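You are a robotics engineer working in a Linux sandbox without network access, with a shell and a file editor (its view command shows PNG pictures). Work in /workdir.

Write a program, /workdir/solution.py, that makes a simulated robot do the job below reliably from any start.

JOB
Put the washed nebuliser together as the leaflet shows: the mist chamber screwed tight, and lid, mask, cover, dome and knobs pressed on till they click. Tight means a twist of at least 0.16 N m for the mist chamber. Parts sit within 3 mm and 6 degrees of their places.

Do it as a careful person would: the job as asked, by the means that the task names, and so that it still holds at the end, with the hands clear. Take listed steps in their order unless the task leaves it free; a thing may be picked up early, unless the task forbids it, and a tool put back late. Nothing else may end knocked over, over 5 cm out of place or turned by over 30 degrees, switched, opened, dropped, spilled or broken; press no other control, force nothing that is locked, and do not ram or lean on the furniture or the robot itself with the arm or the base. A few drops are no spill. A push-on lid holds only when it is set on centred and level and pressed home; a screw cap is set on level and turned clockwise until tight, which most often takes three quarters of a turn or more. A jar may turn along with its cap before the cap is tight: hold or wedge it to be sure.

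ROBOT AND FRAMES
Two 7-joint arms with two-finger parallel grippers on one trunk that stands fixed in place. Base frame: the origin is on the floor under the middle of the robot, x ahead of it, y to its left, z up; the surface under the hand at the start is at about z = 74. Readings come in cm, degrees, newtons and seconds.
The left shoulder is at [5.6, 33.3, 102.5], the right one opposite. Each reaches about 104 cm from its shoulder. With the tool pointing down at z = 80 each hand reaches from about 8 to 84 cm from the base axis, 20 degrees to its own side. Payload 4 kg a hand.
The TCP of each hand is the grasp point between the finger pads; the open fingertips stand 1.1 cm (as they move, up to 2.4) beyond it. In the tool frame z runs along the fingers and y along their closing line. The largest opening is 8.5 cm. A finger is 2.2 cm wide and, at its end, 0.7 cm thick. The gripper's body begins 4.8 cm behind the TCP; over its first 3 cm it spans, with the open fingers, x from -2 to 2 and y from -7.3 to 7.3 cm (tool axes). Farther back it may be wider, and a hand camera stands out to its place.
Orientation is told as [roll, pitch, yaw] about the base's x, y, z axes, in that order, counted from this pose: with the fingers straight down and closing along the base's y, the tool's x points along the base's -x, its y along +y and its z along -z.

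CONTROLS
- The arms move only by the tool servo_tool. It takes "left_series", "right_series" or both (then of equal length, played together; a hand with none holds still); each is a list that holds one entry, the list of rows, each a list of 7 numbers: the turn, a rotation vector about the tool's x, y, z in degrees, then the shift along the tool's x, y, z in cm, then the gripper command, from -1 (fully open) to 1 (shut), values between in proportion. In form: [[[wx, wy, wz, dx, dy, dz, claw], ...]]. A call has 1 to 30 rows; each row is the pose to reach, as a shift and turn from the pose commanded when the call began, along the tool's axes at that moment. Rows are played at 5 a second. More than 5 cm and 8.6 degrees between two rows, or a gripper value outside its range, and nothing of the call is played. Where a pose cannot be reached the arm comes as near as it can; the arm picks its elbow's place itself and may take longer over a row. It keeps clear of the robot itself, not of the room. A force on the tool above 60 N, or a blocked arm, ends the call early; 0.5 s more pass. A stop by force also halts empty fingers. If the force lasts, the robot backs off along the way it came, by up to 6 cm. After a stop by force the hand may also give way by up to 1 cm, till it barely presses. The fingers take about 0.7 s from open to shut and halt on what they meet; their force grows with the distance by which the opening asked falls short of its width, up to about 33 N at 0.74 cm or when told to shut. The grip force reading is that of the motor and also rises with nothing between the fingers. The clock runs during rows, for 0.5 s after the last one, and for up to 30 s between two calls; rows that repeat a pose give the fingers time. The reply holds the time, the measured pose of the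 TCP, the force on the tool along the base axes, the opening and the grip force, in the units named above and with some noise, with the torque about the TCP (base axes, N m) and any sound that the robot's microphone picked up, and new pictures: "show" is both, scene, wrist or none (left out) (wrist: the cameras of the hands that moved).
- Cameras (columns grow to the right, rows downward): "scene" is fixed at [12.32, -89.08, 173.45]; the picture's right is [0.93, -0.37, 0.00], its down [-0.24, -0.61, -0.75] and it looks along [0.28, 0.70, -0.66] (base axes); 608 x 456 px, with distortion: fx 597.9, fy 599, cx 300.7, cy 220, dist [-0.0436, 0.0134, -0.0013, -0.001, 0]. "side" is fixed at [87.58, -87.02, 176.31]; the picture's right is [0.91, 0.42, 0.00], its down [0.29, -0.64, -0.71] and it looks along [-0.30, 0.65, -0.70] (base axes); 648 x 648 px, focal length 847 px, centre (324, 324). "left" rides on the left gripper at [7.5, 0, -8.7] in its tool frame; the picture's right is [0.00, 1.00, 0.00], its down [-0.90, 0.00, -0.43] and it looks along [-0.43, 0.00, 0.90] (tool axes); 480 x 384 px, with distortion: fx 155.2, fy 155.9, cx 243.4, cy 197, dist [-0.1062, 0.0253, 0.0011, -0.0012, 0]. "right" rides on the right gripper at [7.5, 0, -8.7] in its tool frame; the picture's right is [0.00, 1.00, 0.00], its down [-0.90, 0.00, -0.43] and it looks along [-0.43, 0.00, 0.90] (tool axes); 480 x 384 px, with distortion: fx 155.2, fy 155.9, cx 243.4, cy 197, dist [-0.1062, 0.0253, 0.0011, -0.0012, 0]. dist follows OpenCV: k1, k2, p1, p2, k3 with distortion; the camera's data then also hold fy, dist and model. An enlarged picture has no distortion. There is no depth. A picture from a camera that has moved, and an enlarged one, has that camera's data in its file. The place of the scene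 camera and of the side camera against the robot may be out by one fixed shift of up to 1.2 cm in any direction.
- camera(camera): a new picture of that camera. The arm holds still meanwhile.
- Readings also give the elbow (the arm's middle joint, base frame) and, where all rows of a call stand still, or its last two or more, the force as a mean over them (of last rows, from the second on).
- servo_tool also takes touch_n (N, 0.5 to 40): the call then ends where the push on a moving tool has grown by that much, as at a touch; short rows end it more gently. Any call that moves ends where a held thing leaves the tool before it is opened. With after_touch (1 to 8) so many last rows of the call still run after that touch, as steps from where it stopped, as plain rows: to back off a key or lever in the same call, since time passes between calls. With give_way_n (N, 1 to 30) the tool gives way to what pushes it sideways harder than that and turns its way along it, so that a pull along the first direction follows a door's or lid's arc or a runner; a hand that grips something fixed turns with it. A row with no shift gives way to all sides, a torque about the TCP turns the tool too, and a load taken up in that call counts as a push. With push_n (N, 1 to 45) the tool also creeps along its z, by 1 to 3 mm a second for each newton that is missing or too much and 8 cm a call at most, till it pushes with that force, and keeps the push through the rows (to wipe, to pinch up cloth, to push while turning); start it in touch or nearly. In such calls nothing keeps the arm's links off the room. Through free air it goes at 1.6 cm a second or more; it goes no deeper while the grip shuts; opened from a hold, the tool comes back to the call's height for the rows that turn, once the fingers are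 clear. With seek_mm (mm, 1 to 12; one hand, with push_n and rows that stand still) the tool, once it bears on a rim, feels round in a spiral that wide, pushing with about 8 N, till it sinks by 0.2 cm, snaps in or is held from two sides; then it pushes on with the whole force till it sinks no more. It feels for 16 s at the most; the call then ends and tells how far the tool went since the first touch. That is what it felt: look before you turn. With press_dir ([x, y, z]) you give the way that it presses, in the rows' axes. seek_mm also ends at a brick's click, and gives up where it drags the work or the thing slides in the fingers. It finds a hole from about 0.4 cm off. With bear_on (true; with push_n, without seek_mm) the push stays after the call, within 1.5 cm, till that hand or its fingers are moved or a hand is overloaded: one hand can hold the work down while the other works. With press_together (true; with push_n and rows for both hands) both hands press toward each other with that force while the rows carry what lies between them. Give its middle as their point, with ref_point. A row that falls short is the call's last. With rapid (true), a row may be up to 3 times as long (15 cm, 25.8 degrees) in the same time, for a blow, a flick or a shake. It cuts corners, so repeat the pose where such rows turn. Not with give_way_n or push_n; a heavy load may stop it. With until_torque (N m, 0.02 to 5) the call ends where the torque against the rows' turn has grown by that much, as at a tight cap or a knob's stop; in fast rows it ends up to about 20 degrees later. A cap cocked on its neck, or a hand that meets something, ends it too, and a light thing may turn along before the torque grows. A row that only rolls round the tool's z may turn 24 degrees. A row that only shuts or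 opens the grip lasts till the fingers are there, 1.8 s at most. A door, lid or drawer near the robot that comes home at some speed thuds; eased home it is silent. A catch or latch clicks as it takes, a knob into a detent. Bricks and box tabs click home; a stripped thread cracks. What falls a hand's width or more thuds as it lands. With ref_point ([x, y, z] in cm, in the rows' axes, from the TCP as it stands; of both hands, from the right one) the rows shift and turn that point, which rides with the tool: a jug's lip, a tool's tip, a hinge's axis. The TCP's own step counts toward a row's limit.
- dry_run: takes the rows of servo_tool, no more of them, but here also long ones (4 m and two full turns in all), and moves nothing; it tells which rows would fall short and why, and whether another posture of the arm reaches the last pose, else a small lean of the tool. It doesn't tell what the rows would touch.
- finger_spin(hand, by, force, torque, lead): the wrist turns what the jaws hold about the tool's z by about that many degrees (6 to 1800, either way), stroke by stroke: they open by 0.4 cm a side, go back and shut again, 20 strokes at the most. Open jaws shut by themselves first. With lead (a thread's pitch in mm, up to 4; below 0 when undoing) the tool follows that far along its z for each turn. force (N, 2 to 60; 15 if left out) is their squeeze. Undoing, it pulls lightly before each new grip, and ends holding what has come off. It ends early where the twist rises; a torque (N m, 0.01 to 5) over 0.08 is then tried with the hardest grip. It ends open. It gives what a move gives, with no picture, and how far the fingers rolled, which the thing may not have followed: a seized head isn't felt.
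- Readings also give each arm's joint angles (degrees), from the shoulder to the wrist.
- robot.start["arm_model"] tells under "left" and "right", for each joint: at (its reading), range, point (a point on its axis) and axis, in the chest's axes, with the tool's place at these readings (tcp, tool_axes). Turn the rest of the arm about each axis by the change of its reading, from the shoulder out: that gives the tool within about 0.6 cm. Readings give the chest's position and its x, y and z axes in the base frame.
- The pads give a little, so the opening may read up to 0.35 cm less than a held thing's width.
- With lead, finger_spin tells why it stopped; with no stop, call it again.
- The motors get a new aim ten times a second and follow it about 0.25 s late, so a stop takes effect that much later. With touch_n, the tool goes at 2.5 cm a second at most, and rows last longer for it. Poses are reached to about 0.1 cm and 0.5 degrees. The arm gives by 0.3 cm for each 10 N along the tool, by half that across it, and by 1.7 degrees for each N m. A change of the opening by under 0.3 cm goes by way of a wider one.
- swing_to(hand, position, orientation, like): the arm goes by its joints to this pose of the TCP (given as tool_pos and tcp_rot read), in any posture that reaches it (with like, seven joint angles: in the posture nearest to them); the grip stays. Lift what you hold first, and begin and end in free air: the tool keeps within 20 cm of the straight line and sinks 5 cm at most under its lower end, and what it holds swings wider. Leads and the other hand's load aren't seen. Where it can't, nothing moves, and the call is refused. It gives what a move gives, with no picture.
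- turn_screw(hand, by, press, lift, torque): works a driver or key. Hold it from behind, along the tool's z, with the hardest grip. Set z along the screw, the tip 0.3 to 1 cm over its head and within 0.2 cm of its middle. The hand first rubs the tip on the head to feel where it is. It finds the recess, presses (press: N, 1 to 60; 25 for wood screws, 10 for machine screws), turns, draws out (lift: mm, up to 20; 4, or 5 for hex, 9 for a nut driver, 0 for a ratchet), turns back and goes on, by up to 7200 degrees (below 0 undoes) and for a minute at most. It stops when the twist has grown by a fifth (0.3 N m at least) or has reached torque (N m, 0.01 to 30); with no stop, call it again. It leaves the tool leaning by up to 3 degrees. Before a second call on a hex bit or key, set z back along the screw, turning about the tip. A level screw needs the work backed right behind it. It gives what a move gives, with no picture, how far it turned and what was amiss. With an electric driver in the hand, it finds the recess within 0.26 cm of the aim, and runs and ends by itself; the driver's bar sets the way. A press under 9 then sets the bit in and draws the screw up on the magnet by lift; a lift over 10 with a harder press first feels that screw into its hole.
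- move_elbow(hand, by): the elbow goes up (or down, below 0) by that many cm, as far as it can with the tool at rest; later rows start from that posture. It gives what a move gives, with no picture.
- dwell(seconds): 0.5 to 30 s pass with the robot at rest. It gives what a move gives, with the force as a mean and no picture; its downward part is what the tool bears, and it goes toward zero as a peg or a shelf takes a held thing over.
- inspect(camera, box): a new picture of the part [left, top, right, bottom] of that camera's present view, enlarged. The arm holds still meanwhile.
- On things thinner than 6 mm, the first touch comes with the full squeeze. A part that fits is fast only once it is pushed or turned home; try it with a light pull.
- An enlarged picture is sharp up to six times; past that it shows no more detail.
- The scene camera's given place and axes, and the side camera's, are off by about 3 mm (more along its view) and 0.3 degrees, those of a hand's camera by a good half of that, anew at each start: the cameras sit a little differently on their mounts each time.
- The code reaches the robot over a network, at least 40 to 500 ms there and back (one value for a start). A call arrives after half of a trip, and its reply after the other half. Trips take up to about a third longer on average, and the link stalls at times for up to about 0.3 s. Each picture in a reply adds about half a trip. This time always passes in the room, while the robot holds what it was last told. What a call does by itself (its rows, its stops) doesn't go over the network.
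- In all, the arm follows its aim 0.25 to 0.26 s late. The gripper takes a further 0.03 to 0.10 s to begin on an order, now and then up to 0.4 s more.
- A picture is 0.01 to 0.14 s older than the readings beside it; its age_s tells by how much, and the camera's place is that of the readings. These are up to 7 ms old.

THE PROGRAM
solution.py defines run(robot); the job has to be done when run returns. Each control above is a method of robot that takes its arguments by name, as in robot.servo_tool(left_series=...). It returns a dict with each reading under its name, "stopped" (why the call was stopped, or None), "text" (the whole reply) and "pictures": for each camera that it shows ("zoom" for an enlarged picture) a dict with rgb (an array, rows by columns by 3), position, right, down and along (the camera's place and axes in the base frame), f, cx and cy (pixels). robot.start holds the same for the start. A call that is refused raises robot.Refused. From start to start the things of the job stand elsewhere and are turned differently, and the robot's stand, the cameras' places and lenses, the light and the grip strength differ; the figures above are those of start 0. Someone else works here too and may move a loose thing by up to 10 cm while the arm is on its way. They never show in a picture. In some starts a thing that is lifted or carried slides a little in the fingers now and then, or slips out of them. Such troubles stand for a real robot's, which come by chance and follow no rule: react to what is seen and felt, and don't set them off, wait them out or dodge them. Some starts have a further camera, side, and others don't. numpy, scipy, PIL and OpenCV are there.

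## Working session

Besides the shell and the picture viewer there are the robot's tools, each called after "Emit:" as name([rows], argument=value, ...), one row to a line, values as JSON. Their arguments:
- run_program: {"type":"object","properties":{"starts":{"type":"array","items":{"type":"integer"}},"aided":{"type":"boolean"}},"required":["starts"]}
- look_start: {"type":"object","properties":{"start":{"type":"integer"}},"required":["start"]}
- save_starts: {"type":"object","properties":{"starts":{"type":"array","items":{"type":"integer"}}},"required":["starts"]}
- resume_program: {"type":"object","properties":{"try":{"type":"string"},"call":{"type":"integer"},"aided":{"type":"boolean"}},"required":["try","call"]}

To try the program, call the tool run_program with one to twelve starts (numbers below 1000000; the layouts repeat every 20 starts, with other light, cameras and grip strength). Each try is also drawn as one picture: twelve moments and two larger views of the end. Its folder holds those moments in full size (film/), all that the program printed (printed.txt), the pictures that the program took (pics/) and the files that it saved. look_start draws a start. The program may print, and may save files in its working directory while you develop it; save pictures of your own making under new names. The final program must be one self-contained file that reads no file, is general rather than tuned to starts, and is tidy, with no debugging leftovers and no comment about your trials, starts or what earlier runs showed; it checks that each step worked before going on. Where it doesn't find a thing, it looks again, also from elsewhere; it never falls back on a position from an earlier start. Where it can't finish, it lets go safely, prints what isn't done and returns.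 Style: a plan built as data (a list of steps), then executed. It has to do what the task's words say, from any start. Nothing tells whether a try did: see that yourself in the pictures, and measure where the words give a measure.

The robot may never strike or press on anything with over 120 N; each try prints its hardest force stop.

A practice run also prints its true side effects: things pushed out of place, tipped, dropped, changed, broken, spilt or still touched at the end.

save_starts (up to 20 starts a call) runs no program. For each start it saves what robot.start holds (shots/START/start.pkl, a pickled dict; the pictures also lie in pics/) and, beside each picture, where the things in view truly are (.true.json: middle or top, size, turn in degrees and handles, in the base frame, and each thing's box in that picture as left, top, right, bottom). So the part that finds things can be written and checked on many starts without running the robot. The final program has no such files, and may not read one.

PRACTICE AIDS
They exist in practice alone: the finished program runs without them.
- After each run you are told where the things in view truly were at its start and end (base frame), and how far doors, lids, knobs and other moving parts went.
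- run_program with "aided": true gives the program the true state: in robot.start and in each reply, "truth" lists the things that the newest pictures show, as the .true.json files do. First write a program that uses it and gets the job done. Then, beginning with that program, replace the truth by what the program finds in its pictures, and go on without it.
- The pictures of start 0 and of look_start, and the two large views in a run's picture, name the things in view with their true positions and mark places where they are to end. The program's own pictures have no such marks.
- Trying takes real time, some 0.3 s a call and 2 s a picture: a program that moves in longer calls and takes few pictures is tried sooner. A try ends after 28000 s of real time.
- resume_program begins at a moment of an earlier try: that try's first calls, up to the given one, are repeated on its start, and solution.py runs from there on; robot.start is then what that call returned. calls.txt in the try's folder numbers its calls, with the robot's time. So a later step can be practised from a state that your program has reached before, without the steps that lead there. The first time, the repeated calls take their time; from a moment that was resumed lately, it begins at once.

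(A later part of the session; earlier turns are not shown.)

```bash
cd /workdir && cat src/a_head.py src/b_shapes.py src/c_things.py
```

```text
"""Puts the washed nebuliser together as its leaflet shows. Units: cm, degrees, newtons."""
import functools
import math
from dataclasses import dataclass

import cv2
import numpy as np
from scipy.optimize import least_squares
from scipy.spatial import ConvexHull
from scipy.spatial.transform import Rotation

TABLE = 74.0
NEAREST = 18.0
UP = np.array([0.0, 0.0, 1.0])
AROUND = np.vstack([np.eye(3), -np.eye(3)])
FINGERS_DOWN = np.diag([-1.0, 1.0, -1.0])


def turn(axis, degrees):
    return Rotation.from_euler(axis, degrees, degrees=True).as_matrix()


def spin(vector):
    return Rotation.from_rotvec(vector, degrees=True).as_matrix()


def spin_of(R):
    return Rotation.from_matrix(R).as_rotvec(degrees=True)


def normed(v):
    return v / np.maximum(np.linalg.norm(v, axis=-1, keepdims=True), 1e-9)


def wrap(degrees):
    return (degrees + 180) % 360 - 180


def heading(v):
    return math.degrees(math.atan2(v[1], v[0]))


def apart(a, b):
    """Distance between two points as seen from above."""
    return math.hypot(a[0] - b[0], a[1] - b[1])


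def outside(hull, points):
    """How far points lie outside a convex outline as seen from above."""
    return (points[..., :2] @ hull[:, :2].T + hull[:, 2]).max(-1)


def lattice(*axes):
    return np.stack(np.meshgrid(*axes, indexing='ij'), -1).reshape(-1, len(axes)).astype(float)


@dataclass(frozen=True, eq=False)
class Pose:
    p: np.ndarray
    R: np.ndarray

    def __matmul__(self, other):
        return Pose(self.p + self.R @ other.p, self.R @ other.R)

    def inverse(self):
        return Pose(-self.p @ self.R, self.R.T)

    def out(self, points):
        return np.asarray(points, float) @ self.R.T + self.p

    def into(self, points):
        return (np.asarray(points, float) - self.p) @ self.R

    def shifted(self, by):
        return Pose(self.p + by, self.R)

    def at_height(self, z):
        return Pose(np.array([self.p[0], self.p[1], z]), self.R)

    def tilt(self):
        return math.degrees(math.acos(np.clip(self.R[2, 2], -1, 1)))


def placed(x, y, z, yaw=0.0):
    return Pose(np.array([x, y, z], float), turn('z', yaw))


# ---------------------------------------------------------------- shapes

class Turned:
    """A solid turned round an upright axis at `at`, given by its outline of (radius, height)."""

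    def __init__(self, outline, at=(0, 0, 0)):
        self.outline, self.at = outline, np.array(at, float)
        self.sides = list(zip(outline, outline[1:]))

    def edges(self, eye, spacing):
        eye = eye - self.at
        for r, z in dict.fromkeys(self.outline):
            if r > 0:
                a = np.linspace(0, 2 * np.pi, max(12, int(2 * np.pi * r / spacing)), endpoint=False)
                yield (np.stack([r * np.cos(a), r * np.sin(a), z + 0 * a], 1) + self.at,
                       np.stack([-np.sin(a), np.cos(a), 0 * a], 1))
        for (r0, z0), (r1, z1) in self.sides:
            if z1 - z0 > 0.4:
                cos = (r0 + (r1 - r0) / (z1 - z0) * (eye[2] - z0)) / max(math.hypot(*eye[:2]), 1e-6)
                for side in (-1, 1) if abs(cos) < 0.95 else ():
                    out = turn('z', heading(eye) + side * math.degrees(math.acos(cos)))[:, 0]
                    yield line(self.at + r0 * out + z0 * UP, self.at + r1 * out + z1 * UP, spacing)

    def hides(self, points, rays):
        (x, y, z), (dx, dy, dz) = (points - self.at).T, rays.T
        hit = np.zeros(len(points), bool)
        with np.errstate(all='ignore'):
            for (r0, z0), (r1, z1) in self.sides:
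                if z0 == z1:
                    t = (z0 - z) / dz
                    r = np.hypot(x + t * dx, y + t * dy)
                    hit |= (t > 0.03) & ((r - r0) * (r - r1) < 0)
                    continue
                slope = (r1 - r0) / (z1 - z0)
                r = r0 + slope * (z - z0)
                a, b = dx * dx + dy * dy - (slope * dz) ** 2, x * dx + y * dy - slope * dz * r
                root = np.sqrt(b * b - a * (x * x + y * y - r * r))
                for t in ((-b - root) / a, (-b + root) / a):
                    hit |= (t > 0.03) & ((z + t * dz - z0) * (z + t * dz - z1) < 0)
        return hit

    def distance(self, points):
        d = points - self.at
        r, best = np.hypot(d[:, 0], d[:, 1]), np.inf
        for (r0, z0), (r1, z1) in self.sides:
            if z1 > z0:
                best = np.minimum(best, box_distance(np.stack([r - max(r0, r1), abs(d[:, 2] - (z0 + z1) / 2) - (z1 - z0) / 2], 1)))
        return best

    def skin(self):
        a = np.radians(np.arange(0, 360, 15))
        return np.vstack([np.stack([r * np.cos(a), r * np.sin(a), z + 0 * a], 1) for r, z in self.outline]) + self.at


class Block:
    """A box with rounded edges."""

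    def __init__(self, low, high, rounding=0.0):
        low, high = np.array(low, float), np.array(high, float)
        self.at, self.half, self.rounding = (low + high) / 2, abs(high - low) / 2, rounding

    def edges(self, eye, spacing):
        core = self.half - self.rounding
        for along in np.eye(3):
            u, v = np.roll(along, 1), np.roll(along, 2)
            for a, b in ((u, v), (u, -v), (-u, v), (-u, -v)):
                middle = self.at + (a + b) * core
                sight = (middle - eye) * (1 - along)
                sine = self.rounding / max(np.linalg.norm(sight), 1)
                for side in (-1, 1):
                    out = side * np.cross(along, normed(sight)) * math.sqrt(1 - sine ** 2) - sine * normed(sight)
                    if out @ a > 0 and out @ b > 0:
                        on = middle + self.rounding * out
                        yield line(on - along * core, on + along * core, spacing)

    def hides(self, points, rays):
        half = self.half - 0.3 * self.rounding
        with np.errstate(all='ignore'):
            t0, t1 = (self.at - half - points) / rays, (self.at + half - points) / rays
        enter, leave = np.minimum(t0, t1).max(1), np.maximum(t0, t1).min(1)
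        return leave > np.maximum(enter, 0) + 0.03 + self.rounding

    def distance(self, points):
        return box_distance(abs(points - self.at) - self.half)

    def skin(self):
        return self.at + lattice(*(np.linspace(-h, h, 2 + int(h * 1.5)) for h in self.half))


def box_distance(beyond):
    return np.linalg.norm(np.maximum(beyond, 0), axis=1) + np.minimum(beyond.max(1), 0)


def line(a, b, spacing):
    n = max(2, int(np.linalg.norm(b - a) / spacing))
    return a + (np.arange(n)[:, None] + 0.5) / n * (b - a), np.tile(normed(b - a), (n, 1))


def rod(radius, height, at=(0, 0, 0)):
    return Turned([(0, 0), (radius, 0), (radius, height), (0, height)], at)


def plug(radius, height, bevel):
    return Turned([(0, 0), (radius - bevel, 0), (radius, bevel), (radius, height - bevel), (radius - bevel, height), (0, height)])


def well(inner, outer, height, at):
    return Turned([(outer, 0), (outer, height), (inner, height), (inner, 0)], at)


def cap(inner, outer, depth, height):
    return Turned([(0, depth), (inner, depth), (inner, 0), (outer, 0), (outer, height), (0, height)])


class Kind:
    """What a thing looks like and where the fingers take it.

    tints: log ratios of red and of blue to green, against the table; shade: the range of its log brightness.
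    grip: the width between the fingers, and how high their tips stand over its foot, to put it in its place.
    waists: further widths, with their heights, at which it can be taken when it lies otherwise.
    """

    def __init__(self, name, pieces, tints=(), shade=(-2.2, 0.6), grip=(0, 0), waists=(), round=True, reversible=False):
        self.name, self.pieces, self.tints, self.shade = name, pieces, tints, shade
        self.width, self.tips = grip
        self.round, self.reversible = round, reversible
        self.skin = np.vstack([piece.skin() for piece in pieces])
        self.height = self.skin[:, 2].max()
        self.radius = np.hypot(*self.skin.T[:2]).max()
        self.size = np.linalg.norm(self.skin - UP * self.height / 2, axis=1).max()
        sides = [turn('z', angle) for angle in range(0, 360, 15 if round else 180)]
        self.handles = [(self.height / 2, end * UP, self.height) for end in (-1, 1)]
        self.handles += [(height, R[:, 0], width) for width, height in waists for R in sides]
        self.handles += [(self.tips + 0.7, R[:, 1], self.width) for R in sides]

    def resembles(self, other):
        return any(math.dist(a, b) < 0.3 for a in self.tints for b in other.tints)


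@dataclass(eq=False)
class Body:
    kind: Kind
    pose: Pose
    score: float = 0.0
    support: float = 0.0

    @property
    def middle(self):
        return self.pose.out(UP * self.kind.height / 2)

    def skin(self):
        return self.pose.out(self.kind.skin)

    def reversed(self):
        return Body(self.kind, self.pose @ Pose(UP * self.kind.height, turn('x', 180)), self.score)

    def upright(self):
        return self.pose.tilt() < 6

    def foot(self):
        return self.skin()[:, 2].min()

    def surroundings(self, margin):
        return self.middle + (self.kind.size + margin) * AROUND

    def hides(self, points, eye):
        points = self.pose.into(points)
        rays = normed(self.pose.into(eye) - points)
        return np.any([piece.hides(points, rays) for piece in self.kind.pieces], 0)

    def distance(self, points):
        points = self.pose.into(points)
        return np.min([piece.distance(points) for piece in self.kind.pieces], 0)

    def edges(self, eye, spacing, others=()):
        """Points on the edges that the eye sees, and the edges' directions there."""
        found = [edge for piece in self.kind.pieces for edge in piece.edges(self.pose.into(eye), spacing)]
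        points = self.pose.out(np.vstack([edge[0] for edge in found]))
        along = np.vstack([edge[1] for edge in found]) @ self.pose.R.T
        seen = ~np.any([body.hides(points, eye) for body in (self, *others)], 0)
        return points[seen], along[seen]

    def outline(self, eye):
        """Points that the eye sees within the body's outline, and points just outside it."""
        sight = normed(self.middle - eye)
        u = normed(np.cross(sight, [1.0, 0.1, 0.0]))
        steps = np.linspace(-1, 1, 29) * (self.kind.size + 0.6)
        points = self.middle + lattice(steps, steps) @ np.array([u, np.cross(sight, u)])
        within = self.hides(points + normed(points - eye) * self.kind.size, eye)
        near = cv2.dilate(within.reshape(29, 29).astype(np.uint8), np.ones((5, 5), np.uint8)).ravel() > 0
        return points[within], points[near & ~within]


# ---------------------------------------------------------------- the nebuliser

DECK = 7.0
TANK, FLOAT_WELL, FILTER_WELL = (-6.11, 0.79, DECK), (1.33, -0.39, DECK), (8.53, 3.63, DECK)
DUCT_WELLS = (-1.30, 5.02, DECK), (3.31, 5.03, DECK)
SHAFTS = (3.74, -4.60, DECK), (8.95, -3.98, DECK)
BLUE = [(-0.98, 0.52)]

UNIT = Kind('unit', [
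    Turned([(3.1, 0), (3.1, 0.73), (2.56, 0.73), (2.56, 2.08), (2.1, 2.08), (2.1, 0), (0.9, 0), (0, 0)], TANK),
    well(0.96, 1.275, 1.27, FLOAT_WELL), well(1.66, 1.97, 1.28, FILTER_WELL),
    *(well(0.94, 1.255, 1.27, at) for at in DUCT_WELLS), *(rod(0.295, 1.15, at) for at in SHAFTS)],
    [(-0.03, 0.08)], round=False)
HOUSING = Kind('housing', [Block((-11.5, -7.25, 0), (11.5, 7.25, DECK), 0.5)], round=False)
RINGS = Kind('sockets', [well(1.9, 3.1, 1, TANK), rod(0.9, 1, TANK), *UNIT.pieces[1:]])

FILTER = Kind('air filter', [plug(1.6, 2.0, 0.11)],
              [(0.02, 0.06)], (-2.2, -0.6), grip=(3.2, 1.35), waists=[(3.2, 1.0)], reversible=True)
FLOAT = Kind('water float', [plug(0.9, 2.36, 0.15)],
             [(1.4, -0.1), (0.8, -0.05)], grip=(1.8, 1.45), waists=[(1.8, 1.2)], reversible=True)
COVER = Kind('filter cover', [cap(2.02, 2.3, 2.2, 2.43)],
             [(-0.03, 0.08)], (-0.9, 0.6), grip=(4.6, 0.6), waists=[(4.6, 1.3)])
DOME = Kind('float dome', [cap(1.32, 1.6, 3.1, 3.3)],
            [(-0.12, 0.14)], (-0.9, 0.5), grip=(3.2, 1.2), waists=[(3.2, 1.8)])
KNOB = Kind('control knob', [cap(0.33, 1.33, 1.3, 1.73)],
            BLUE, grip=(2.7, 0.4), waists=[(2.7, 0.9)])
DUCT = Kind('air duct', [Block((-3.38, -1.1, 2.4), (3.38, 1.1, 4.0), 0.65),
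                         rod(0.9, 2.4, (-2.3, 0, 0)), rod(0.9, 2.4, (2.3, 0, 0))],
            BLUE, grip=(2.2, 2.1), waists=[(6.8, 3.2)], round=False)
SEAL = Kind('tank seal', [Turned([(1.75, 0), (2.03, 0), (2.03, 0.8), (2.5, 0.8), (2.5, 1.27), (1.87, 1.27), (1.75, 1.15),
                                  (1.75, 0)])],
            [(0.63, -0.55)], grip=(5.0, 0.75), waists=[(5.0, 1.05), (4.1, 0.2)])
CUP = Kind('solution cup', [Turned([(0, 0), (1.27, 0), (1.27, 0.3), (1.6, 1.4), (1.6, 2.16), (2.33, 2.16), (2.33, 2.5),
                                    (2.0, 2.5), (2.0, 3.67), (1.7, 3.67), (1.7, 2.5), (1.0, 0.3), (0, 0.3)])],
           [(0.15, -0.9)], grip=(4.0, 2.65), waists=[(4.7, 2.35), (3.2, 1.5)])
CHAMBER = Kind('mist chamber', [Turned([(2.62, 0), (2.95, 0), (2.91, 1.1), (2.91, 7.45), (2.74, 7.45), (2.62, 7.35),
                                        (2.62, 4.98), (2.13, 4.98), (2.13, 4.9), (2.62, 4.9), (2.62, 0)])],
               [(-0.11, 0.12), (-0.2, 0.2), (-0.4, 0.33), (-0.7, 0.46)], (-1.3, 0.3),
               grip=(5.8, 4.5), waists=[(5.8, 4.2)])
GUARD = Kind('splash guard', [Turned([(0, 0), (2.5, 0), (2.5, 0.3), (0.69, 0.3), (0.69, 3.08), (0, 3.08)])],
             [(-0.92, -0.41)], grip=(1.4, 1.9), waists=[(5.0, 0.15)])
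LID = Kind('chamber lid', [Turned([(0.9, 0.8), (2.3, 0.8), (2.3, 0), (2.58, 0), (2.58, 0.8), (2.87, 0.8), (2.87, 1.31),
                                   (1.19, 1.31), (1.19, 3.39), (1.09, 3.48), (0.9, 3.48), (0.9, 0.8)])],
           BLUE, grip=(2.4, 1.65), waists=[(5.8, 1.1)])
MASK = Kind('face mask', [Turned([(1.22, 0), (1.51, 0), (1.51, 2.4), (2.9, 4.48), (2.9, 5.23), (2.7, 5.36), (2.42, 5.36),
                                  (2.42, 4.45), (1.22, 2.4), (1.22, 0)])],
            [(-0.49, -0.02)], grip=(5.8, 3.8), waists=[(5.8, 5.0), (3.0, 1.0)])


@dataclass(frozen=True)
class Step:
    """A part goes straight down onto a thing, to a seat in that thing's frame, which it starts to enter `entry` higher."""
    part: Kind
    onto: Kind
    seat: tuple
    entry: float
    fixing: str


PLAN = [
    Step(FILTER, UNIT, FILTER_WELL, 1.3, 'seat'),
    Step(FLOAT, UNIT, FLOAT_WELL, 1.3, 'seat'),
    Step(COVER, UNIT, FILTER_WELL, 2.0, 'click'),
    Step(DOME, UNIT, FLOAT_WELL, 2.4, 'click'),
    Step(KNOB, UNIT, SHAFTS[0], 1.2, 'click'),
    Step(KNOB, UNIT, SHAFTS[1], 1.2, 'click'),
    Step(DUCT, UNIT, tuple(np.mean(DUCT_WELLS, 0)), 1.3, 'seat'),
    Step(SEAL, UNIT, (*TANK[:2], DECK + 1.4), 0.8, 'seat'),
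    Step(CUP, SEAL, (0, 0, -0.9), 2.2, 'seat'),
    Step(CHAMBER, UNIT, (*TANK[:2], DECK + 0.9), 3.4, 'screw'),
    Step(GUARD, CHAMBER, (0, 0, 5.2), 2.3, 'seat'),
    Step(LID, CHAMBER, (0, 0, 6.7), 1.6, 'click'),
    Step(MASK, LID, (0, 0, 1.2), 2.2, 'click'),
]
```

```bash
cd /workdir && cat src/d_vision.py src/e_hand.py
```

```text
# ---------------------------------------------------------------- seeing

class View:
    """A picture with its camera; `mount` is the measured error of the camera's given place."""

    def __init__(self, picture, mount=np.zeros(6)):
        self.picture = picture
        self.f = np.array([picture['f'], picture.get('fy', picture['f'])], float)
        self.centre = np.array([picture['cx'], picture['cy']], float)
        self.size = np.array(picture['rgb'].shape[1::-1], float)
        axes = np.array([picture['right'], picture['down'], picture['along']], float).T
        self.given = Pose(np.array(picture['position'], float), Rotation.from_matrix(axes).as_matrix())
        self.remount(mount)
        rgb = picture['rgb'].astype(np.float32)
        self.tone = cv2.GaussianBlur(np.log(rgb + 12), (0, 0), 0.9)
        colour = np.log(cv2.GaussianBlur(rgb, (0, 0), 1.0) + 4)
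        colour = np.dstack([colour[..., 0] - colour[..., 1], colour[..., 2] - colour[..., 1], colour.mean(2)])
        self.colour = colour - table_colour(colour)
        dx, dy = (cv2.Sobel(self.tone, cv2.CV_32F, i, 1 - i, scale=1 / 8) for i in (1, 0))
        xx, yy, xy = (dx * dx).sum(2), (dy * dy).sum(2), (dx * dy).sum(2)
        self.grain = np.dstack([xx - yy, 2 * xy]) / (xx + yy + 0.03 ** 2)[..., None]

    def remount(self, mount):
        self.camera = self.given @ Pose(mount[:3], spin(mount[3:]))
        self.eye = self.camera.p

    def project(self, points):
        d = self.camera.into(points)
        xy = d[..., :2] / np.maximum(d[..., 2:], 1e-3)
        if self.picture.get('dist') is not None:
            k1, k2 = self.picture['dist'][:2]
            r2 = (xy * xy).sum(-1, keepdims=True)
            xy = xy * (1 + r2 * (k1 + r2 * k2))
        return xy * self.f + self.centre

    def on_level(self, pixel, z):
        ray = self.camera.R @ np.append((pixel - self.centre) / self.f, 1)
        return self.eye + ray * (z - self.eye[2]) / ray[2]

    def scale(self, point):
        """Pixels to the centimetre at a point."""
        return self.f[0] / max(self.camera.into(point)[2], 1)

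    def shows(self, points, margin=3):
        pixels = self.project(points)
        return np.all((pixels > margin) & (pixels < self.size - margin), -1)

    def across(self, points, along):
        """Pixels of edge points, and the directions across the edges there."""
        pixels = self.project(points)
        t = normed(self.project(points + 0.01 * along) - pixels)
        return pixels, np.stack([-t[:, 1], t[:, 0]], 1)

    def likeness(self, kind):
        """For each pixel, from 0 to 1, how like the kind's colour it is."""
        red, blue = self.colour[..., 0], self.colour[..., 1]
        off = np.min([np.hypot(red - r, blue - b) / (0.02 + 0.3 * math.hypot(r, b)) for r, b in kind.tints], 0)
        low, high = kind.shade
        beyond = np.maximum(np.maximum(low - self.colour[..., 2], self.colour[..., 2] - high), 0) / 0.15
        return np.exp(-np.square(off * off) / 2 - beyond * beyond / 2).astype(np.float32)

    def nearest_edges(self, pixels, across, reach):
        """How far across from each pixel the likeliest edge lies, and how strong it is."""
        s = np.arange(-reach - 1.5, reach + 1.6, 0.5)
        probe = pixels[:, None] + s[None, :, None] * across[:, None]
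        beside = (across[:, ::-1] * [1, -1])[:, None]
        tone = sum(sample(self.tone, probe + k * beside) for k in (-2, 0, 2)) / 3
        step, s = np.linalg.norm(tone[:, 4:] - tone[:, :-4], axis=2), s[2:-2]
        peak = (step[:, 1:-1] >= step[:, :-2]) & (step[:, 1:-1] > step[:, 2:])
        merit = peak * np.sqrt(step[:, 1:-1]) * np.exp(-0.7 * (s[1:-1] / reach) ** 2)
        i, j = np.arange(len(pixels)), merit.argmax(1) + 1
        a, b, c = step[i, j - 1], step[i, j], step[i, j + 1]
        offset = s[j] + np.clip(0.25 * (a - c) / np.minimum(a - 2 * b + c, -1e-9), -0.5, 0.5)
        return offset, b * (merit.max(1) > 0)

    def match(self, body, reach, others):
        """Pairs the body's edges with the picture's: the body's points, the pixels, and how much each pair counts."""
        points, along = body.edges(self.eye, 0.1, others)
        seen, scale = self.shows(points, 5), self.scale(body.middle)
        if seen.sum() >= 20:
            pixels, across = self.across(points[seen], along[seen])
            offset, strength = self.nearest_edges(pixels, across, max(reach * scale, 2.0))
            yield (self, body.pose.into(points[seen]), pixels + offset[:, None] * across, across,
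                   np.full(len(pixels), scale), np.clip((strength - 0.025) / 0.1, 0, 1))

    def unexplained(self, kind, known):
        """The likeness to a kind, toned down where known things of much the same colour stand."""
        kept = np.ones(self.colour.shape[:2], np.float32)
        for body in known:
            for piece in body.kind.pieces if body.kind.resembles(kind) else ():
                points = body.pose.out(piece.skin())
                if self.shows(points).any():
                    hull = cv2.convexHull(self.project(points).clip(-1e4, 1e4).astype(np.int32))
                    cv2.fillConvexPoly(kept, hull, 0.4 * (body.kind is UNIT or body.kind.tints != kind.tints))
        return kept * self.likeness(kind)

    def patches(self, kind, likeness, point):
        """For each pixel, how like the middle of a patch of the kind's size, at the distance of a point, it is."""
        radius = 0.55 * kind.size * self.scale(point)
        return cv2.GaussianBlur(likeness, (0, 0), radius) - 0.8 * cv2.blur(likeness, (int(7 * radius) | 1,) * 2)

    def spots(self, kind, likeness, most):
        """The pixels in the middle of the likeliest such patches, leaving out those on the robot's own stand."""
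        point, found = self.on_level(self.size / 2, TABLE), []
        patches = self.patches(kind, likeness, point)
        while len(found) < most and patches.max() > 0.1:
            pixel = cv2.minMaxLoc(patches)[3]
            cv2.circle(patches, pixel, 1 + int(1.2 * kind.size * self.scale(point)), 0.0, -1)
            if self.on_level(np.array(pixel), TABLE)[0] > NEAREST:
                found.append(np.array(pixel) + 0.5)
        return found


def sample(image, pixels):
    pixels = (pixels - 0.5).astype(np.float32)
    return cv2.remap(image, pixels[..., 0], pixels[..., 1], cv2.INTER_LINEAR)


def table_colour(colour):
    """The commonest light grey of a picture, which is the table's or the unit's."""
    pixels = colour[::4, ::4].reshape(-1, 3)
    pixels = pixels[np.abs(pixels[:, :2]).max(1) < 0.22]
    if len(pixels) < 50:
        return np.array([0, 0, np.median(colour[..., 2])], np.float32)
    return np.median(pixels[pixels[:, 2] >= np.percentile(pixels[:, 2], 45)], 0)


def agreement(view, body, shifts, others=(), grain=None):
    """For each shift of the body, from -1 to 1, how well the picture has edges where the body has."""
    points, along = body.edges(view.eye, body.kind.size / 12, others)
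    seen = view.shows(points)
    if seen.sum() < 10:
        return np.zeros(len(shifts))
    _, n = view.across(points[seen], along[seen])
    found = sample(view.grain if grain is None else grain, view.project(points[seen] + shifts[:, None]))
    return (found * np.stack([n[:, 0] ** 2 - n[:, 1] ** 2, 2 * n[:, 0] * n[:, 1]], 1)).sum(2).mean(1)


def filling(view, body, shifts, likeness):
    """For each shift of the body, from -1 to 1, how well its colour fills its outline and ends there."""
    within, around = (sample(likeness, view.project(points + shifts[:, None])).mean(1) for points in body.outline(view.eye))
    return within - 1.5 * around


def slide(view, body, span, others=(), likeness=None, axes=np.eye(3)[:2]):
    """Shifts the body along two axes, by up to `span`, to where the picture agrees best."""
    steps = np.linspace(-span, span, 15)
    shifts = lattice(steps, steps) @ axes
    grain = cv2.GaussianBlur(view.grain, (0, 0), max(0.5, span / 14 * view.scale(body.middle)))
    merit = agreement(view, body, shifts, others, grain)
    if likeness is not None:
        merit = merit + filling(view, body, shifts, likeness)
    body.pose, body.score = body.pose.shifted(shifts[merit.argmax()]), merit.max()
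    return body


def fit(views, body, freedom, others=(), reaches=(0.3, 0.15, 0.08), frame=None):
    """Moves the body till its edges lie on those of one picture or several; body.score becomes the share that was found.

    freedom: how far it may be expected to shift along and turn about the axes of `frame`.
    """
    frame = frame or Pose(body.middle, np.eye(3))
    first, spread = frame.inverse() @ body.pose, np.array(freedom, float)
    free, x = np.flatnonzero(spread), np.zeros(6)

    def misses(x):
        body.pose = frame @ Pose(x[:3], spin(x[3:])) @ first
        return np.concatenate([((view.project(body.pose.out(points)) - pixels) * across).sum(1) / scale
                               for view, points, pixels, across, scale, _ in matches])

    for reach in reaches:
        matches = [match for view in np.atleast_1d(views) for match in view.match(body, reach, others)]
        if not matches:
            body.score = 0.0
            break
        scale, weights = (np.concatenate([match[i] for match in matches]) for i in (4, 5))
        for _ in range(3):
            miss = misses(x)
            slopes = np.stack([(misses(x + 0.01 * np.eye(6)[i]) - miss) / 0.01 for i in free], 1)
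            w = weights / (1 + (miss / np.maximum(reach / 3, 0.5 / scale)) ** 2) / 0.1 ** 2
            x[free] -= np.linalg.solve(slopes.T * w @ slopes + np.diag(spread[free] ** -2),
                                       slopes.T @ (w * miss) + x[free] / spread[free] ** 2)
        found = np.minimum(2 * weights, 1) * (abs(misses(x)) < 0.04 + 0.7 / scale)
        body.score, body.support = float(found.mean()), float((found - 0.5).sum())
    return body


def align(view, unit, span, others=()):
    """The unit as a picture shows it, where it is known to within `span` and a few degrees."""
    tries = [slide(view, Body(unit.kind, unit.pose @ placed(0, 0, 0, yaw)), span, others) for yaw in (-3, -1.5, 0, 1.5, 3)]
    return fit(view, max(tries, key=lambda body: body.score), [0.5, 0.5, 0, 0, 0, 2], others)


def mount_error(views, unit):
    """The error of a hand camera's mount, from pictures of the unit from several sides. Also corrects the unit."""
    def misses(x):
        for view in views:
            view.remount(x[3:])
        pose = unit.pose @ placed(x[0], x[1], 0, x[2])
        return np.concatenate([(view.project(pose.out(points)) - pixels).ravel() / view.scale(pose.p)
                               for view, points, pixels in marks] + [0.3 * x[3:]])

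    for depths, least in ((np.linspace(-1.2, 1.2, 7), 0.55), ([0], 0.65)):
        marks = []
        for view in views:
            tries = [align(view, Body(UNIT, unit.pose.shifted(depth * view.camera.R[:, 2])), 1.0) for depth in depths]
            tries = [fit(view, body, [0.5, 0.5, 0.4, 0.3, 0.3, 2], reaches=(0.2, 0.1, 0.06))
                     for body in sorted(tries, key=lambda body: -body.score)[:2]]
            seen = max(tries, key=lambda body: body.score)
            if seen.score > least:
                points = UNIT.skin[view.shows(seen.skin())][::5]
                marks.append((view, points, view.project(seen.pose.out(points))))
        if len(marks) < 3:
            return None
        x = least_squares(misses, np.zeros(9)).x
        if abs(misses(x)).mean() > 0.1:
            return None
        unit.pose = unit.pose @ placed(x[0], x[1], 0, x[2])
    return x[3:]


def colouring(view, body, others=()):
    """The share of what shows of the body that has its colour."""
    points = body.outline(view.eye)[0]
    seen = view.shows(points) & ~np.any([other.hides(points, view.eye) for other in others] + [points[:, 0] < -1e9], 0)
    return sample(view.likeness(body.kind), view.project(points[seen][None])).mean() if seen.any() else 0.0


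def sightings(view, kind, known=()):
    """The likeliest bodies of a kind that stand on the table in a picture."""
    likeness, found = view.likeness(kind), []
    for pixel in view.spots(kind, view.unexplained(kind, known), 6):
        x, y, _ = view.on_level(pixel, TABLE + kind.height / 2)
        tries = [slide(view, Body(kind, placed(x, y, TABLE, yaw)), 0.55 * kind.size, likeness=likeness)
                 for yaw in range(0, 1 if kind.round else 180, 15)]
        body = max(tries, key=lambda body: body.score)
        if body.score > 0.3:
            fit(view, body, [0.5, 0.5, 0, 0, 0, 10 * (not kind.round)])
            body.score *= max(filling(view, body, np.zeros((1, 3)), likeness)[0], 0) * view.shows(body.skin()).mean()
            found.append(body)
    return found


def attitudes(kind):
    """Ways for a part to be turned, some 20 degrees from each other."""
    return [turn('z', yaw) @ turn('x', tilt) @ turn('z', twist) for tilt in np.linspace(0, 180, 11)
            for yaw in np.linspace(0, 360, 1 + int(19 * math.sin(math.radians(tilt))), endpoint=False)
            for twist in range(0, 1 if kind.round else 180, 20)]


def locate(views, kind, near, known):
    """A part near a point, however it lies on the table or on known things, from pictures taken from several sides."""
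    def grounded(body):
        return abs(min([body.foot() - TABLE] + [other.distance(body.skin()).min() for other in known])) < 0.7

    steps = np.linspace(-4, 4, 21)
    points = near + lattice(steps, steps, steps * 1.5)
    points = points[(points[:, 2] > TABLE + 0.5) & np.all([view.shows(points) for view in views], 0)]
    if not len(points):
        return None
    likenesses = [view.unexplained(kind, known) for view in views]
    merit = sum(sample(view.patches(kind, likeness, near), view.project(points[None]))[0] for view, likeness in zip(views, likenesses))
    middle = points[merit.argmax()]
    likenesses = [np.maximum(likeness, 0.5 * view.likeness(kind)) for view, likeness in zip(views, likenesses)]
    known = [body for body in known if body.distance(middle[None])[0] < kind.size + 4]
    level = TABLE + DECK * any(body.kind is HOUSING and body.hides(middle[None], middle - 99 * UP)[0] for body in known)
    tries = [Body(kind, Pose(middle - R[:, 2] * kind.height / 2, R)) for R in attitudes(kind)]
    tries += [Body(kind, body.pose.shifted((level - body.foot()) * UP)) for body in tries if abs(level - body.foot()) > 0.7]
    for span, keep in ((0.4 + 0.25 * kind.size, 40), (0.15 + 0.08 * kind.size, 14)):
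        shifts = lattice(*[np.linspace(-span, span, 5)] * 3)
        grains = [cv2.GaussianBlur(view.grain, (0, 0), span / 5 * view.scale(middle)) for view in views]
        for body in tries:
            merit = sum(2 * agreement(view, body, shifts, known if len(tries) <= 40 else (), grain) + filling(view, body, shifts, likeness)
                        for view, grain, likeness in zip(views, grains, likenesses))
            body.pose, body.score = body.pose.shifted(shifts[merit.argmax()]), merit.max()
        tries = sorted(tries, key=lambda body: -body.score)[:keep]
    freedom, reaches = [0.5, 0.5, 0.5, 12, 12, 12], (0.4, 0.3, 0.2, 0.12, 0.08)
    tries = [fit(views, body, freedom, known, reaches) for body in tries]
    best = max(tries, key=lambda body: body.support)
    tries += [fit(views, Body(kind, body.pose.shifted(rise * UP)), freedom, known, reaches[1:])
              for body in (best, best.reversed()) for rise in (-1, -0.5, 0, 0.5, 1, level - body.foot())]
    best = max(filter(grounded, tries), key=lambda body: body.support, default=None)
    return best.reversed() if best and kind.reversible and best.pose.tilt() > 90 else best


def sight_unit(views, carried=(), guesses=()):
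    """The unit as these pictures show it: a plan of its light deck and dark sockets is laid over theirs.

    carried: the parts on it, in its own frame; guesses: poses that it may have.
    """
    def relief(plan, known):
        return known * (plan - cv2.GaussianBlur(plan * known, (0, 0), 5) / (cv2.GaussianBlur(known, (0, 0), 5) + 1e-3))

    xs, ys, near = np.arange(10, 95, 0.35), np.arange(-55, 55, 0.35), np.arange(-45, 46) * 0.35
    level = lattice(xs, ys, [TABLE + DECK + 0.5]).reshape(len(xs), len(ys), 3)
    total, weights = 0, 1e-6
    for view in views:
        known = view.shows(level).astype(np.float32)
        weight = known / (1 + (np.linalg.norm(level[..., :2] - view.eye[:2], axis=2) / 12) ** 4)
        total = total + weight * np.clip(relief(sample(view.colour[..., 2], view.project(level)), known), -0.25, 0.25)
        weights = weights + weight
    plan, spots = (total / weights).astype(np.float32), lattice(near, near, [DECK - 0.1])
    deck, sockets = (Body(kind, placed(0, 0, 0)).hides(spots - UP * (kind is HOUSING), 1e4 * UP) for kind in (HOUSING, RINGS))
    stamp = relief((deck - 1.8 * sockets).reshape(91, 91).astype(np.float32), np.ones((91, 91), np.float32))
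    best = []
    for yaw in range(0, 360, 3):
        turned = cv2.warpAffine(stamp, cv2.getRotationMatrix2D((45, 45), yaw, 1), (91, 91))
        _, merit, _, (j, i) = cv2.minMaxLoc(cv2.matchTemplate(plan, turned, cv2.TM_CCORR))
        best.append((merit, xs[i + 45], ys[j + 45], TABLE, yaw))
    peaks = [peak for i, peak in enumerate(best) if peak > best[i - 1] and peak > best[(i + 1) % len(best)]]
    tries = [Body(UNIT, pose) for pose in [*guesses, *(placed(*peak[1:]) for peak in sorted(peaks)[-5:])]]
    tries = [align(max(views, key=lambda view: view.shows(unit.skin()).mean()), unit, 1.0,
                   [Body(body.kind, unit.pose @ body.pose) for body in carried]) for unit in tries]
    return max(tries, key=lambda unit: unit.support)


# ---------------------------------------------------------------- the hands

class Setback(Exception):
    """Something did not go as meant, and the step has to be tried anew."""


def tool_axes(yaw, lean=0.0, roll=0.0):
    """Fingers down and the camera on the side that `yaw` points away from; `lean` tips the fingers toward `yaw`."""
    return turn('z', yaw) @ turn('x', roll) @ turn('y', -lean) @ FINGERS_DOWN


def tip_length(width):
    """How far the fingertips stand beyond the TCP at an opening."""
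    return 1.1 + 5.7 * (math.sqrt(1 - (0.643 - (8.5 - width) / 11.4) ** 2) - 0.766)


@functools.lru_cache(maxsize=None)
def fingers(width):
    tip, half = tip_length(width), width / 2
    return Kind('fingers', [block for s in (-1, 1) for block in (
        Block((-1.1, s * half, tip - 3.8), (1.1, s * (half + 0.7), tip)),
        Block((-1.1, s * (half + 0.7), tip - 3.8), (1.1, s * (half + 1.4), tip - 0.7)),
        Block((-1.5, s * (half + 0.5), -4.8), (1.5, s * (half + 2.9), tip - 3.4)))])


BULK = Kind('gripper body, camera and wrist', [
    Block((-2, -7.3, -7.8), (2, 7.3, -4.8)), Block((-7, -2.5, -17), (-4, 2.5, -9)), Block((5, -2.5, -13), (10, 2.5, -6.7)),
    Block((4, -4.5, -23), (9, 4.5, -16)), *(rod(4.5, 4, (0, 0, -11.8 - 4 * i)) for i in range(7))])


class Hand:
    def __init__(self, robot, side, readings):
        self.robot, self.side, self.readings = robot, side, readings
        self.sign = 1 if side == 'left' else -1
        model = robot.start['arm_model'][side]
        joints = np.array(model['point'])
        self.shoulder = np.array(robot.start['chest position']) + [*joints[0][:2], joints[1][2]]
        self.upper, self.fore = np.linalg.norm(joints[3] - joints[1]), np.linalg.norm(joints[5] - joints[3])
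        self.length = np.linalg.norm(joints[5] - model['tcp'])
        self.rest = Pose(np.array([38.0, 50 * self.sign, TABLE + 30]), tool_axes(90 * self.sign))
        self.lens = View(robot.start['pictures'][side])
        self.lens.given = self.pose.inverse() @ self.lens.given
        self.mount = np.zeros(6)
        self.lens.remount(self.mount)
        self.claw = -1.0
        self.held, self.held_width = None, 0.0
        self.heard = ''

    def read(self, name):
        return self.readings[f'{self.side}_{name}']

    @property
    def pose(self):
        return Pose(np.array(self.read('tool_pos'), float), turn('xyz', self.read('tcp_rot')) @ FINGERS_DOWN)

    @property
    def width(self):
        return round(max(float(self.read('grip_width')), 0.0), 1)

    def call(self, control, **arguments):
        try:
            reply = getattr(self.robot, control)(**arguments)
        except self.robot.Refused as refusal:
            raise Setback(f'a call was refused ({refusal})')
        self.readings.update(reply)
        self.heard += str(reply.get('heard', ''))
        return reply

    def holding(self):
        return self.held is not None and self.width > self.held_width - 0.8

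    def load(self):
        """The held part where it now is."""
        return Body(self.held.kind, self.pose @ self.held.pose)

    def skin(self):
        """Points all over the hand and what it holds, in the tool's frame."""
        return np.vstack([BULK.skin, fingers(self.width).skin] + ([self.held.skin()] if self.held else []))

    def wound_up(self):
        angles = self.read('joint angles')
        return abs(angles[0]) > 135 or abs(angles[2]) > 120

    def posture(self, pose):
        """The span from shoulder to wrist, and the wrist's bend and roll, with the elbow up."""
        arm = pose.p - self.length * pose.R[:, 2] - self.shoulder
        span, along = np.linalg.norm(arm), normed(arm)
        a = (span ** 2 + self.upper ** 2 - self.fore ** 2) / (2 * span)
        elbow = a * along + math.sqrt(max(self.upper ** 2 - a * a, 0)) * normed(UP - along[2] * along)
        fore = normed(arm - elbow) @ pose.R
        return span, math.degrees(math.acos(np.clip(fore[2], -1, 1))), -self.sign * heading(fore)

    def reaches(self, pose):
        span, bend, roll = self.posture(pose)
        from_other_arm = apart(pose.p - self.length * pose.R[:, 2], self.shoulder * [1, -1, 1])
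        return 25.5 < span < 71.5 and 12 < bend < 110 and abs(roll) < 160 and from_other_arm > 28

    def bearing(self, point):
        return heading(point - self.shoulder)

    def play(self, rows, **options):
        series = [[[float(v) for v in row] for row in rows]]
        return self.call('servo_tool', **{self.side + '_series': series}, **options)

    def path(self, *targets, step=4.5):
        """Poses through the targets, turning the way round that keeps the wrist off its stop."""
        poses, roll = [self.pose], self.read('joint angles')[6]
        for target in targets:
            first = poses[-1]
            rel = first.R.T @ target.R
            twist = heading((rel[0, 0] + rel[1, 1], rel[1, 0] - rel[0, 1]))
            tilt, ways = spin_of(rel @ turn('z', -twist)), []
            for angle in (twist, twist - math.copysign(360, twist)):
                n = 1 + int(max(np.linalg.norm(target.p - first.p) / step, math.hypot(angle, *tilt) / 8.0))
                leg = [Pose(first.p + s * (target.p - first.p), first.R @ spin(s * tilt) @ turn('z', s * angle))
                       for s in np.arange(1, n + 1) / n]
                ways.append((np.unwrap([roll] + [self.posture(pose)[2] for pose in leg], period=360)[-1], leg))
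                if abs(ways[0][0]) < 190:
                    break
            roll, leg = min(ways, key=lambda way: abs(way[0]))
            poses += leg
        return poses[1:]

    def go(self, *targets, step=4.5, rest=1, **options):
        """Moves through the targets, and tells whether something stopped the move."""
        poses, origin = self.path(*targets, step=step) + [targets[-1]] * rest, self.pose
        while poses:
            batch, poses = poses[:30], poses[30:]
            steps = [origin.inverse() @ pose for pose in batch]
            count = next((i for i, s in enumerate(steps) if np.linalg.norm(spin_of(s.R)) > 170), len(steps))
            batch, poses = batch[:count], batch[count:] + poses
            reply = self.play([[*spin_of(s.R), *s.p, self.claw] for s in steps[:count]], **options)
            if self.held and not self.holding():
                raise Setback('it left the fingers')
            if reply['stopped']:
                return True
            origin = batch[-1]
        return False

    def blocked(self, target, step, touch):
        """Feels its way to a pose, and tells whether it is stopped short of it twice."""
        return all(self.go(target, step=step, touch_n=touch) and self.miss(target) > 0.3 for _ in range(2))

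    def miss(self, target):
        """How far the tool is from a pose, with a degree counted as a millimetre."""
        error = self.pose.inverse() @ target
        return max(np.linalg.norm(error.p), 0.1 * np.linalg.norm(spin_of(error.R)))

    def settle(self, target, within):
        for share in (1.0, 0.7, 0.7, 0.5):
            if self.miss(target) < within:
                break
            self.go(target.shifted((1 - share) * (self.pose.p - target.p)), step=1.5, rest=2)

    def aim_fingers(self, width):
        self.claw = float(np.clip(1 - 2 * width / 8.5, -1, 1))

    def grip(self, width):
        self.aim_fingers(width)
        self.play([[0, 0, 0, 0, 0, 0, self.claw]] * 2)

    def release(self):
        self.held = None
        self.grip(max(self.width, self.held_width + 0.9))

    def push(self, force, **options):
        """Presses along the fingers with a force."""
        self.play([[0, 0, 0, 0, 0, 0, self.claw]] * 6, push_n=force, **options)

    def clicked(self):
        """Whether a catch was heard to take, and not to let go after that."""
        return self.heard.rfind('snap') > self.heard.rfind('pop')

    def swing(self, target):
        """Goes to a pose in free air by the joints, into the plain elbow-up posture."""
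        like = [-self.sign * self.bearing(target.p), 20, 0, 85, 0, 75, self.posture(target)[2]]
        orientation = Rotation.from_matrix(target.R @ FINGERS_DOWN).as_euler('xyz', degrees=True)
        return self.call('swing_to', hand=self.side, position=[float(v) for v in target.p],
                         orientation=[float(v) for v in orientation], like=[float(v) for v in like])

    def look(self, points, margin=5):
        """An enlarged picture of the hand's camera that takes in these points."""
        pixels, size = self.lens.project(self.pose.into(points)), self.lens.size
        low, high = np.clip(pixels.min(0) - margin, 0, size), np.clip(pixels.max(0) + margin, 0, size)
        half = size / 2 * np.clip(((high - low) / size).max(), 1 / 6, 1)
        middle = np.clip((low + high) / 2, half, size - half)
        box = [int(round(v)) for v in (*(middle - half), *(middle + half))]
        return View(self.robot.inspect(camera=self.side, box=box)['pictures']['zoom'], self.mount)

    def fingers(self):
        return Body(fingers(self.width), self.pose)

    def obstructions(self):
        """What rides in front of the hand's camera."""
        return [self.fingers()] + ([self.load()] if self.held else [])

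    def over(self, point, yaw, height):
        """The pose with the camera above a point, drawn in toward the shoulder as far as the reach needs."""
        pose = Pose(np.array([point[0], point[1], height]), tool_axes(yaw))
        pose = pose.shifted(-(pose.R @ self.lens.eye) * [1, 1, 0])
        outward = normed((pose.p - self.shoulder) * [1, 1, 0])
        while self.posture(pose)[0] > 71:
            pose = pose.shifted(-outward)
        while self.posture(pose)[0] < 33:
            pose = pose.shifted(outward)
        return pose
```

```bash
cd /workdir && cat src/f_bench.py
```

```text
# ---------------------------------------------------------------- the bench

@dataclass(frozen=True)
class Grasp:
    hand: Hand
    pose: Pose
    width: float
    opening: float
    room: float
    merit: float


def righting(held, width):
    """The tool's pose over a level spot that sets a held part on it as upright as the hand's bulk allows."""
    up = held.pose.R[:, 2]
    ideal = np.clip(math.degrees(math.atan2(-up[0], -up[2])), -60, 40) * (abs(up[1]) < 0.7)
    lowest = np.vstack([held.skin(), fingers(width).skin])
    for lean in np.linspace(ideal, 0, 13):
        R = tool_axes(0, lean)
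        floor = (lowest @ R[2]).min()
        if (BULK.skin @ R[2]).min() > floor + 0.8:
            break
    return Pose(-np.append(R[:2] @ held.middle, floor), R)


def pinches(body, point, closing, width):
    """Poses of the tool that have a point of a body between the pads, the fingertips clear of it and of what it lies on."""
    tip = tip_length(width)
    for lean, aside in lattice(range(-60, 41, 10), (-0.6, 0, 0.6)) if abs(closing[2]) < 0.55 else ():
        R = tool_axes(heading(closing) - 90, lean, math.degrees(math.asin(closing[2])))
        deepest = Pose(point - R @ [aside, 0, tip - 0.9], R)
        least = max(body.foot() + 0.2 - deepest.out(fingers(width).skin)[:, 2].min(), 0)
        for pose in (deepest.shifted((least + rise) * UP) for rise in (0, 0.2, 0.4)):
            x, _, z = pose.into(point)
            if abs(x) < 0.9 and z < tip - 0.3 and body.distance(pose.out(fingers(width + 0.4).skin)).min() > 0:
                yield pose
                break


class Bench:
    """What is known to stand where, and the grasps that it leaves room for."""

    def __init__(self, hands):
        self.hands = hands
        self.unit, self.loose, self.mounted = None, [], {}
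        self.homes = self.ground = self.area = None
        self.tried = []

    def bodies(self, *but):
        unit = [self.unit, Body(HOUSING, self.unit.pose)] if self.unit else []
        return [body for body in unit + self.loose + list(self.mounted.values()) if body not in but]

    def parts(self, kind):
        return [body for body in self.loose if body.kind is kind]

    def base_of(self, step):
        return next(body for body in self.bodies(*self.loose) if body.kind is step.onto)

    def seat_of(self, step):
        return self.base_of(step).pose @ placed(*step.seat)

    def move_unit(self, pose):
        for body in self.mounted.values():
            body.pose = pose @ self.unit.pose.inverse() @ body.pose
        self.unit.pose = pose

    def missing(self, kind):
        known = self.bodies() + [hand.held for hand in self.hands if hand.held]
        return sum(step.part is kind for step in PLAN) > sum(body.kind is kind for body in known)

    def admit(self, body):
        """Takes a sighting for a part, if one is missing and no other stands there."""
        rivals = self.loose + [other for other in self.mounted.values() if other.kind.tints == body.kind.tints]
        if self.missing(body.kind) and all(other.distance(body.middle[None])[0] > 0.3 for other in rivals):
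            self.loose.append(body)

    def take_stock(self, views, kinds, least):
        """Notes the parts that stand in these pictures and are missing so far."""
        housing = Body(HOUSING, self.unit.pose)
        found = [body for kind in kinds if self.missing(kind) for view in views for body in sightings(view, kind, self.bodies())]
        for body in sorted(found, key=lambda body: -body.score):
            if body.score > least and housing.distance(body.middle[None])[0] > 0:
                self.admit(body)

    def strike_off(self, view, hidden):
        """Forgets the parts that a picture shows to be gone from where they were."""
        for body in list(self.loose):
            others = hidden + self.bodies(body)
            plain = view.shows(body.skin()).all() and not any(other.hides(body.middle[None], view.eye)[0] for other in others)
            if plain and colouring(view, body, others) < 0.12:
                self.loose.remove(body)

    def mark_out(self):
        """Fixes the ground that the job's things take up, and the area between it and the robot."""
        corners = [body.skin()[:, :2] for body in self.bodies()]
        self.homes = np.array([body.middle for body in self.bodies()])
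        self.ground = ConvexHull(np.vstack(corners)).equations
        self.area = ConvexHull(np.vstack(corners + [hand.shoulder[:2] for hand in self.hands])).equations

    def gaps(self, points):
        return np.min([body.distance(points) for body in self.bodies()], 0)

    def clearance(self, points, *but):
        """The least distance from these points to the things that are known."""
        least = 5.0
        for body in self.bodies(*but):
            near = points[np.linalg.norm(points - body.middle, axis=1) < body.kind.size + least]
            if len(near):
                least = min(least, body.distance(near).min())
        return least

    def spot_at(self, view, pixel, kind):
        """Where a part is that shows at a pixel, if it rests on what lies behind it."""
        ray = np.array([view.on_level(pixel, z) for z in np.arange(TABLE + 22, TABLE, -0.25)])
        behind = ray[np.argmax(np.append(self.gaps(ray)[:-1] < 0.1, True))]
        return view.on_level(pixel, behind[2] + 0.6 * kind.size)

    def free_spots(self, kind):
        """Places on the table, among and in front of where the job's things stood, that have room for a part, the roomiest first."""
        spots = lattice(np.arange(20, 80, 2.5), np.arange(-50, 50, 2.5), [TABLE + 1])
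        beyond = spots[:, None] - self.homes
        spots = spots[(outside(self.ground, spots) < -kind.radius) & ((beyond[..., 0] < 1) & (abs(beyond[..., 1]) < 7)).any(1)]
        gaps = self.gaps(spots) - kind.radius
        order = np.argsort(-np.minimum(gaps, 7) + 0.03 * np.linalg.norm(spots - self.unit.pose.p, axis=1))
        return [spots[i] - UP for i in order if gaps[i] > 1.5]

    def grasps(self, hand, poses, width, rise, openings, *but):
        """Those of these poses that the hand reaches and has room at, best first; ones like those tried before come last."""
        grasps = []
        for pose in poses:
            if hand.reaches(pose) and hand.reaches(pose.shifted(rise * UP)):
                bulk = pose.out(BULK.skin)
                far_out = np.clip((outside(self.area, bulk) - 0.4 * (bulk[:, 2] - TABLE)).max(), 0, 25)
                free = min(self.clearance(bulk, *but), bulk[:, 2].min() - TABLE - 0.5, 2.0)
                for opening in np.minimum(width + np.array(openings), 8.5):
                    room = min(self.clearance(pose.out(np.vstack([fingers(width).skin, fingers(opening).skin])), *but), free)
                    if room > 0.3:
                        break
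                repeats = sum(apart(pose.p, other.p) < 2 and np.trace(pose.R.T @ other.R) > 2.5 for other in self.tried)
                merit = room - 0.08 * far_out - 0.3 * (opening < min(width + openings[0], 8.5)) - abs(hand.posture(pose)[2]) / 500
                if room > -0.15 and merit > -0.7:
                    grasps.append(Grasp(hand, pose, width, opening, room, merit - repeats))
        return sorted(grasps, key=lambda grasp: -grasp.merit)

    def upright_grasps(self, hand, kind, pose, rise, openings, *but):
        """Ways to hold a standing part from straight above and go up by `rise`."""
        yaws = heading(pose.R[:, 0]) + np.array([0, 180]) if not kind.round else range(0, 360, 15)
        poses = [Pose(pose.p + UP * (kind.tips + tip_length(kind.width)), tool_axes(yaw)) for yaw in yaws]
        return self.grasps(hand, poses, kind.width, rise, openings, *but)

    def placings(self, hand, step):
        seat = self.seat_of(step)
        under = [body for body in self.mounted.values() if apart(body.pose.p, seat.p) < 1]
        held = self.parts(step.part)
        return self.upright_grasps(hand, step.part, seat, step.entry + 3, [0.8], self.unit, *under, *held)

    def leaning_grasps(self, hand, body):
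        """Ways to take a part however it lies."""
        frame, grasps = body.pose, []
        if body.kind.round:
            frame = frame @ placed(0, 0, 0, heading((frame.R[2, 1], -frame.R[2, 0])))
        for height, closing, width in body.kind.handles:
            poses = pinches(body, frame.out(height * UP), frame.R @ closing, width)
            grasps += self.grasps(hand, poses, width, 11, [2.0, 1.1], body)
        return grasps

    def setting_down(self, hand, held, width, step):
        """A way to set the held part down, as upright as it can be, where a hand can take it on to its place."""
        placers = [other for other in self.hands if self.placings(other, step)] or self.hands
        tool, ways = righting(held, width), []
        for spot in self.free_spots(held.kind):
            if any(27 < other.posture(Pose(spot + 4 * UP, FINGERS_DOWN))[0] < 68 for other in placers):
                ways += self.grasps(hand, [placed(*spot, yaw) @ tool for yaw in range(0, 360, 20)], width, 11, [2.0])[:1]
                if ways and ways[-1].merit > min(1.2, tool.out(BULK.skin)[:, 2].min() - 0.9):
                    break
        return max(ways, key=lambda way: way.merit, default=None)

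    def moving_grasp(self, body, step):
        """The grasp that best brings a part to stand where it is handy."""
        def worth(grasp):
            held = Body(body.kind, grasp.pose.inverse() @ body.pose)
            tool = righting(held, grasp.width)
            off_centre = abs(grasp.pose.into(grasp.pose.out(held.middle))[0])
            return (2 * min(grasp.merit, 1.0) - (tool @ held.pose).tilt() / 15 - 0.1 * off_centre
                    - (2 - abs(tool.R[2, 2]) - abs(grasp.pose.R[2, 2])))

        grasps = [grasp for hand in self.hands for grasp in self.leaning_grasps(hand, body)]
        for grasp in sorted(grasps, key=worth, reverse=True)[:12]:
            if self.setting_down(grasp.hand, Body(body.kind, grasp.pose.inverse() @ body.pose), grasp.width, step):
                return grasp
        return None
```

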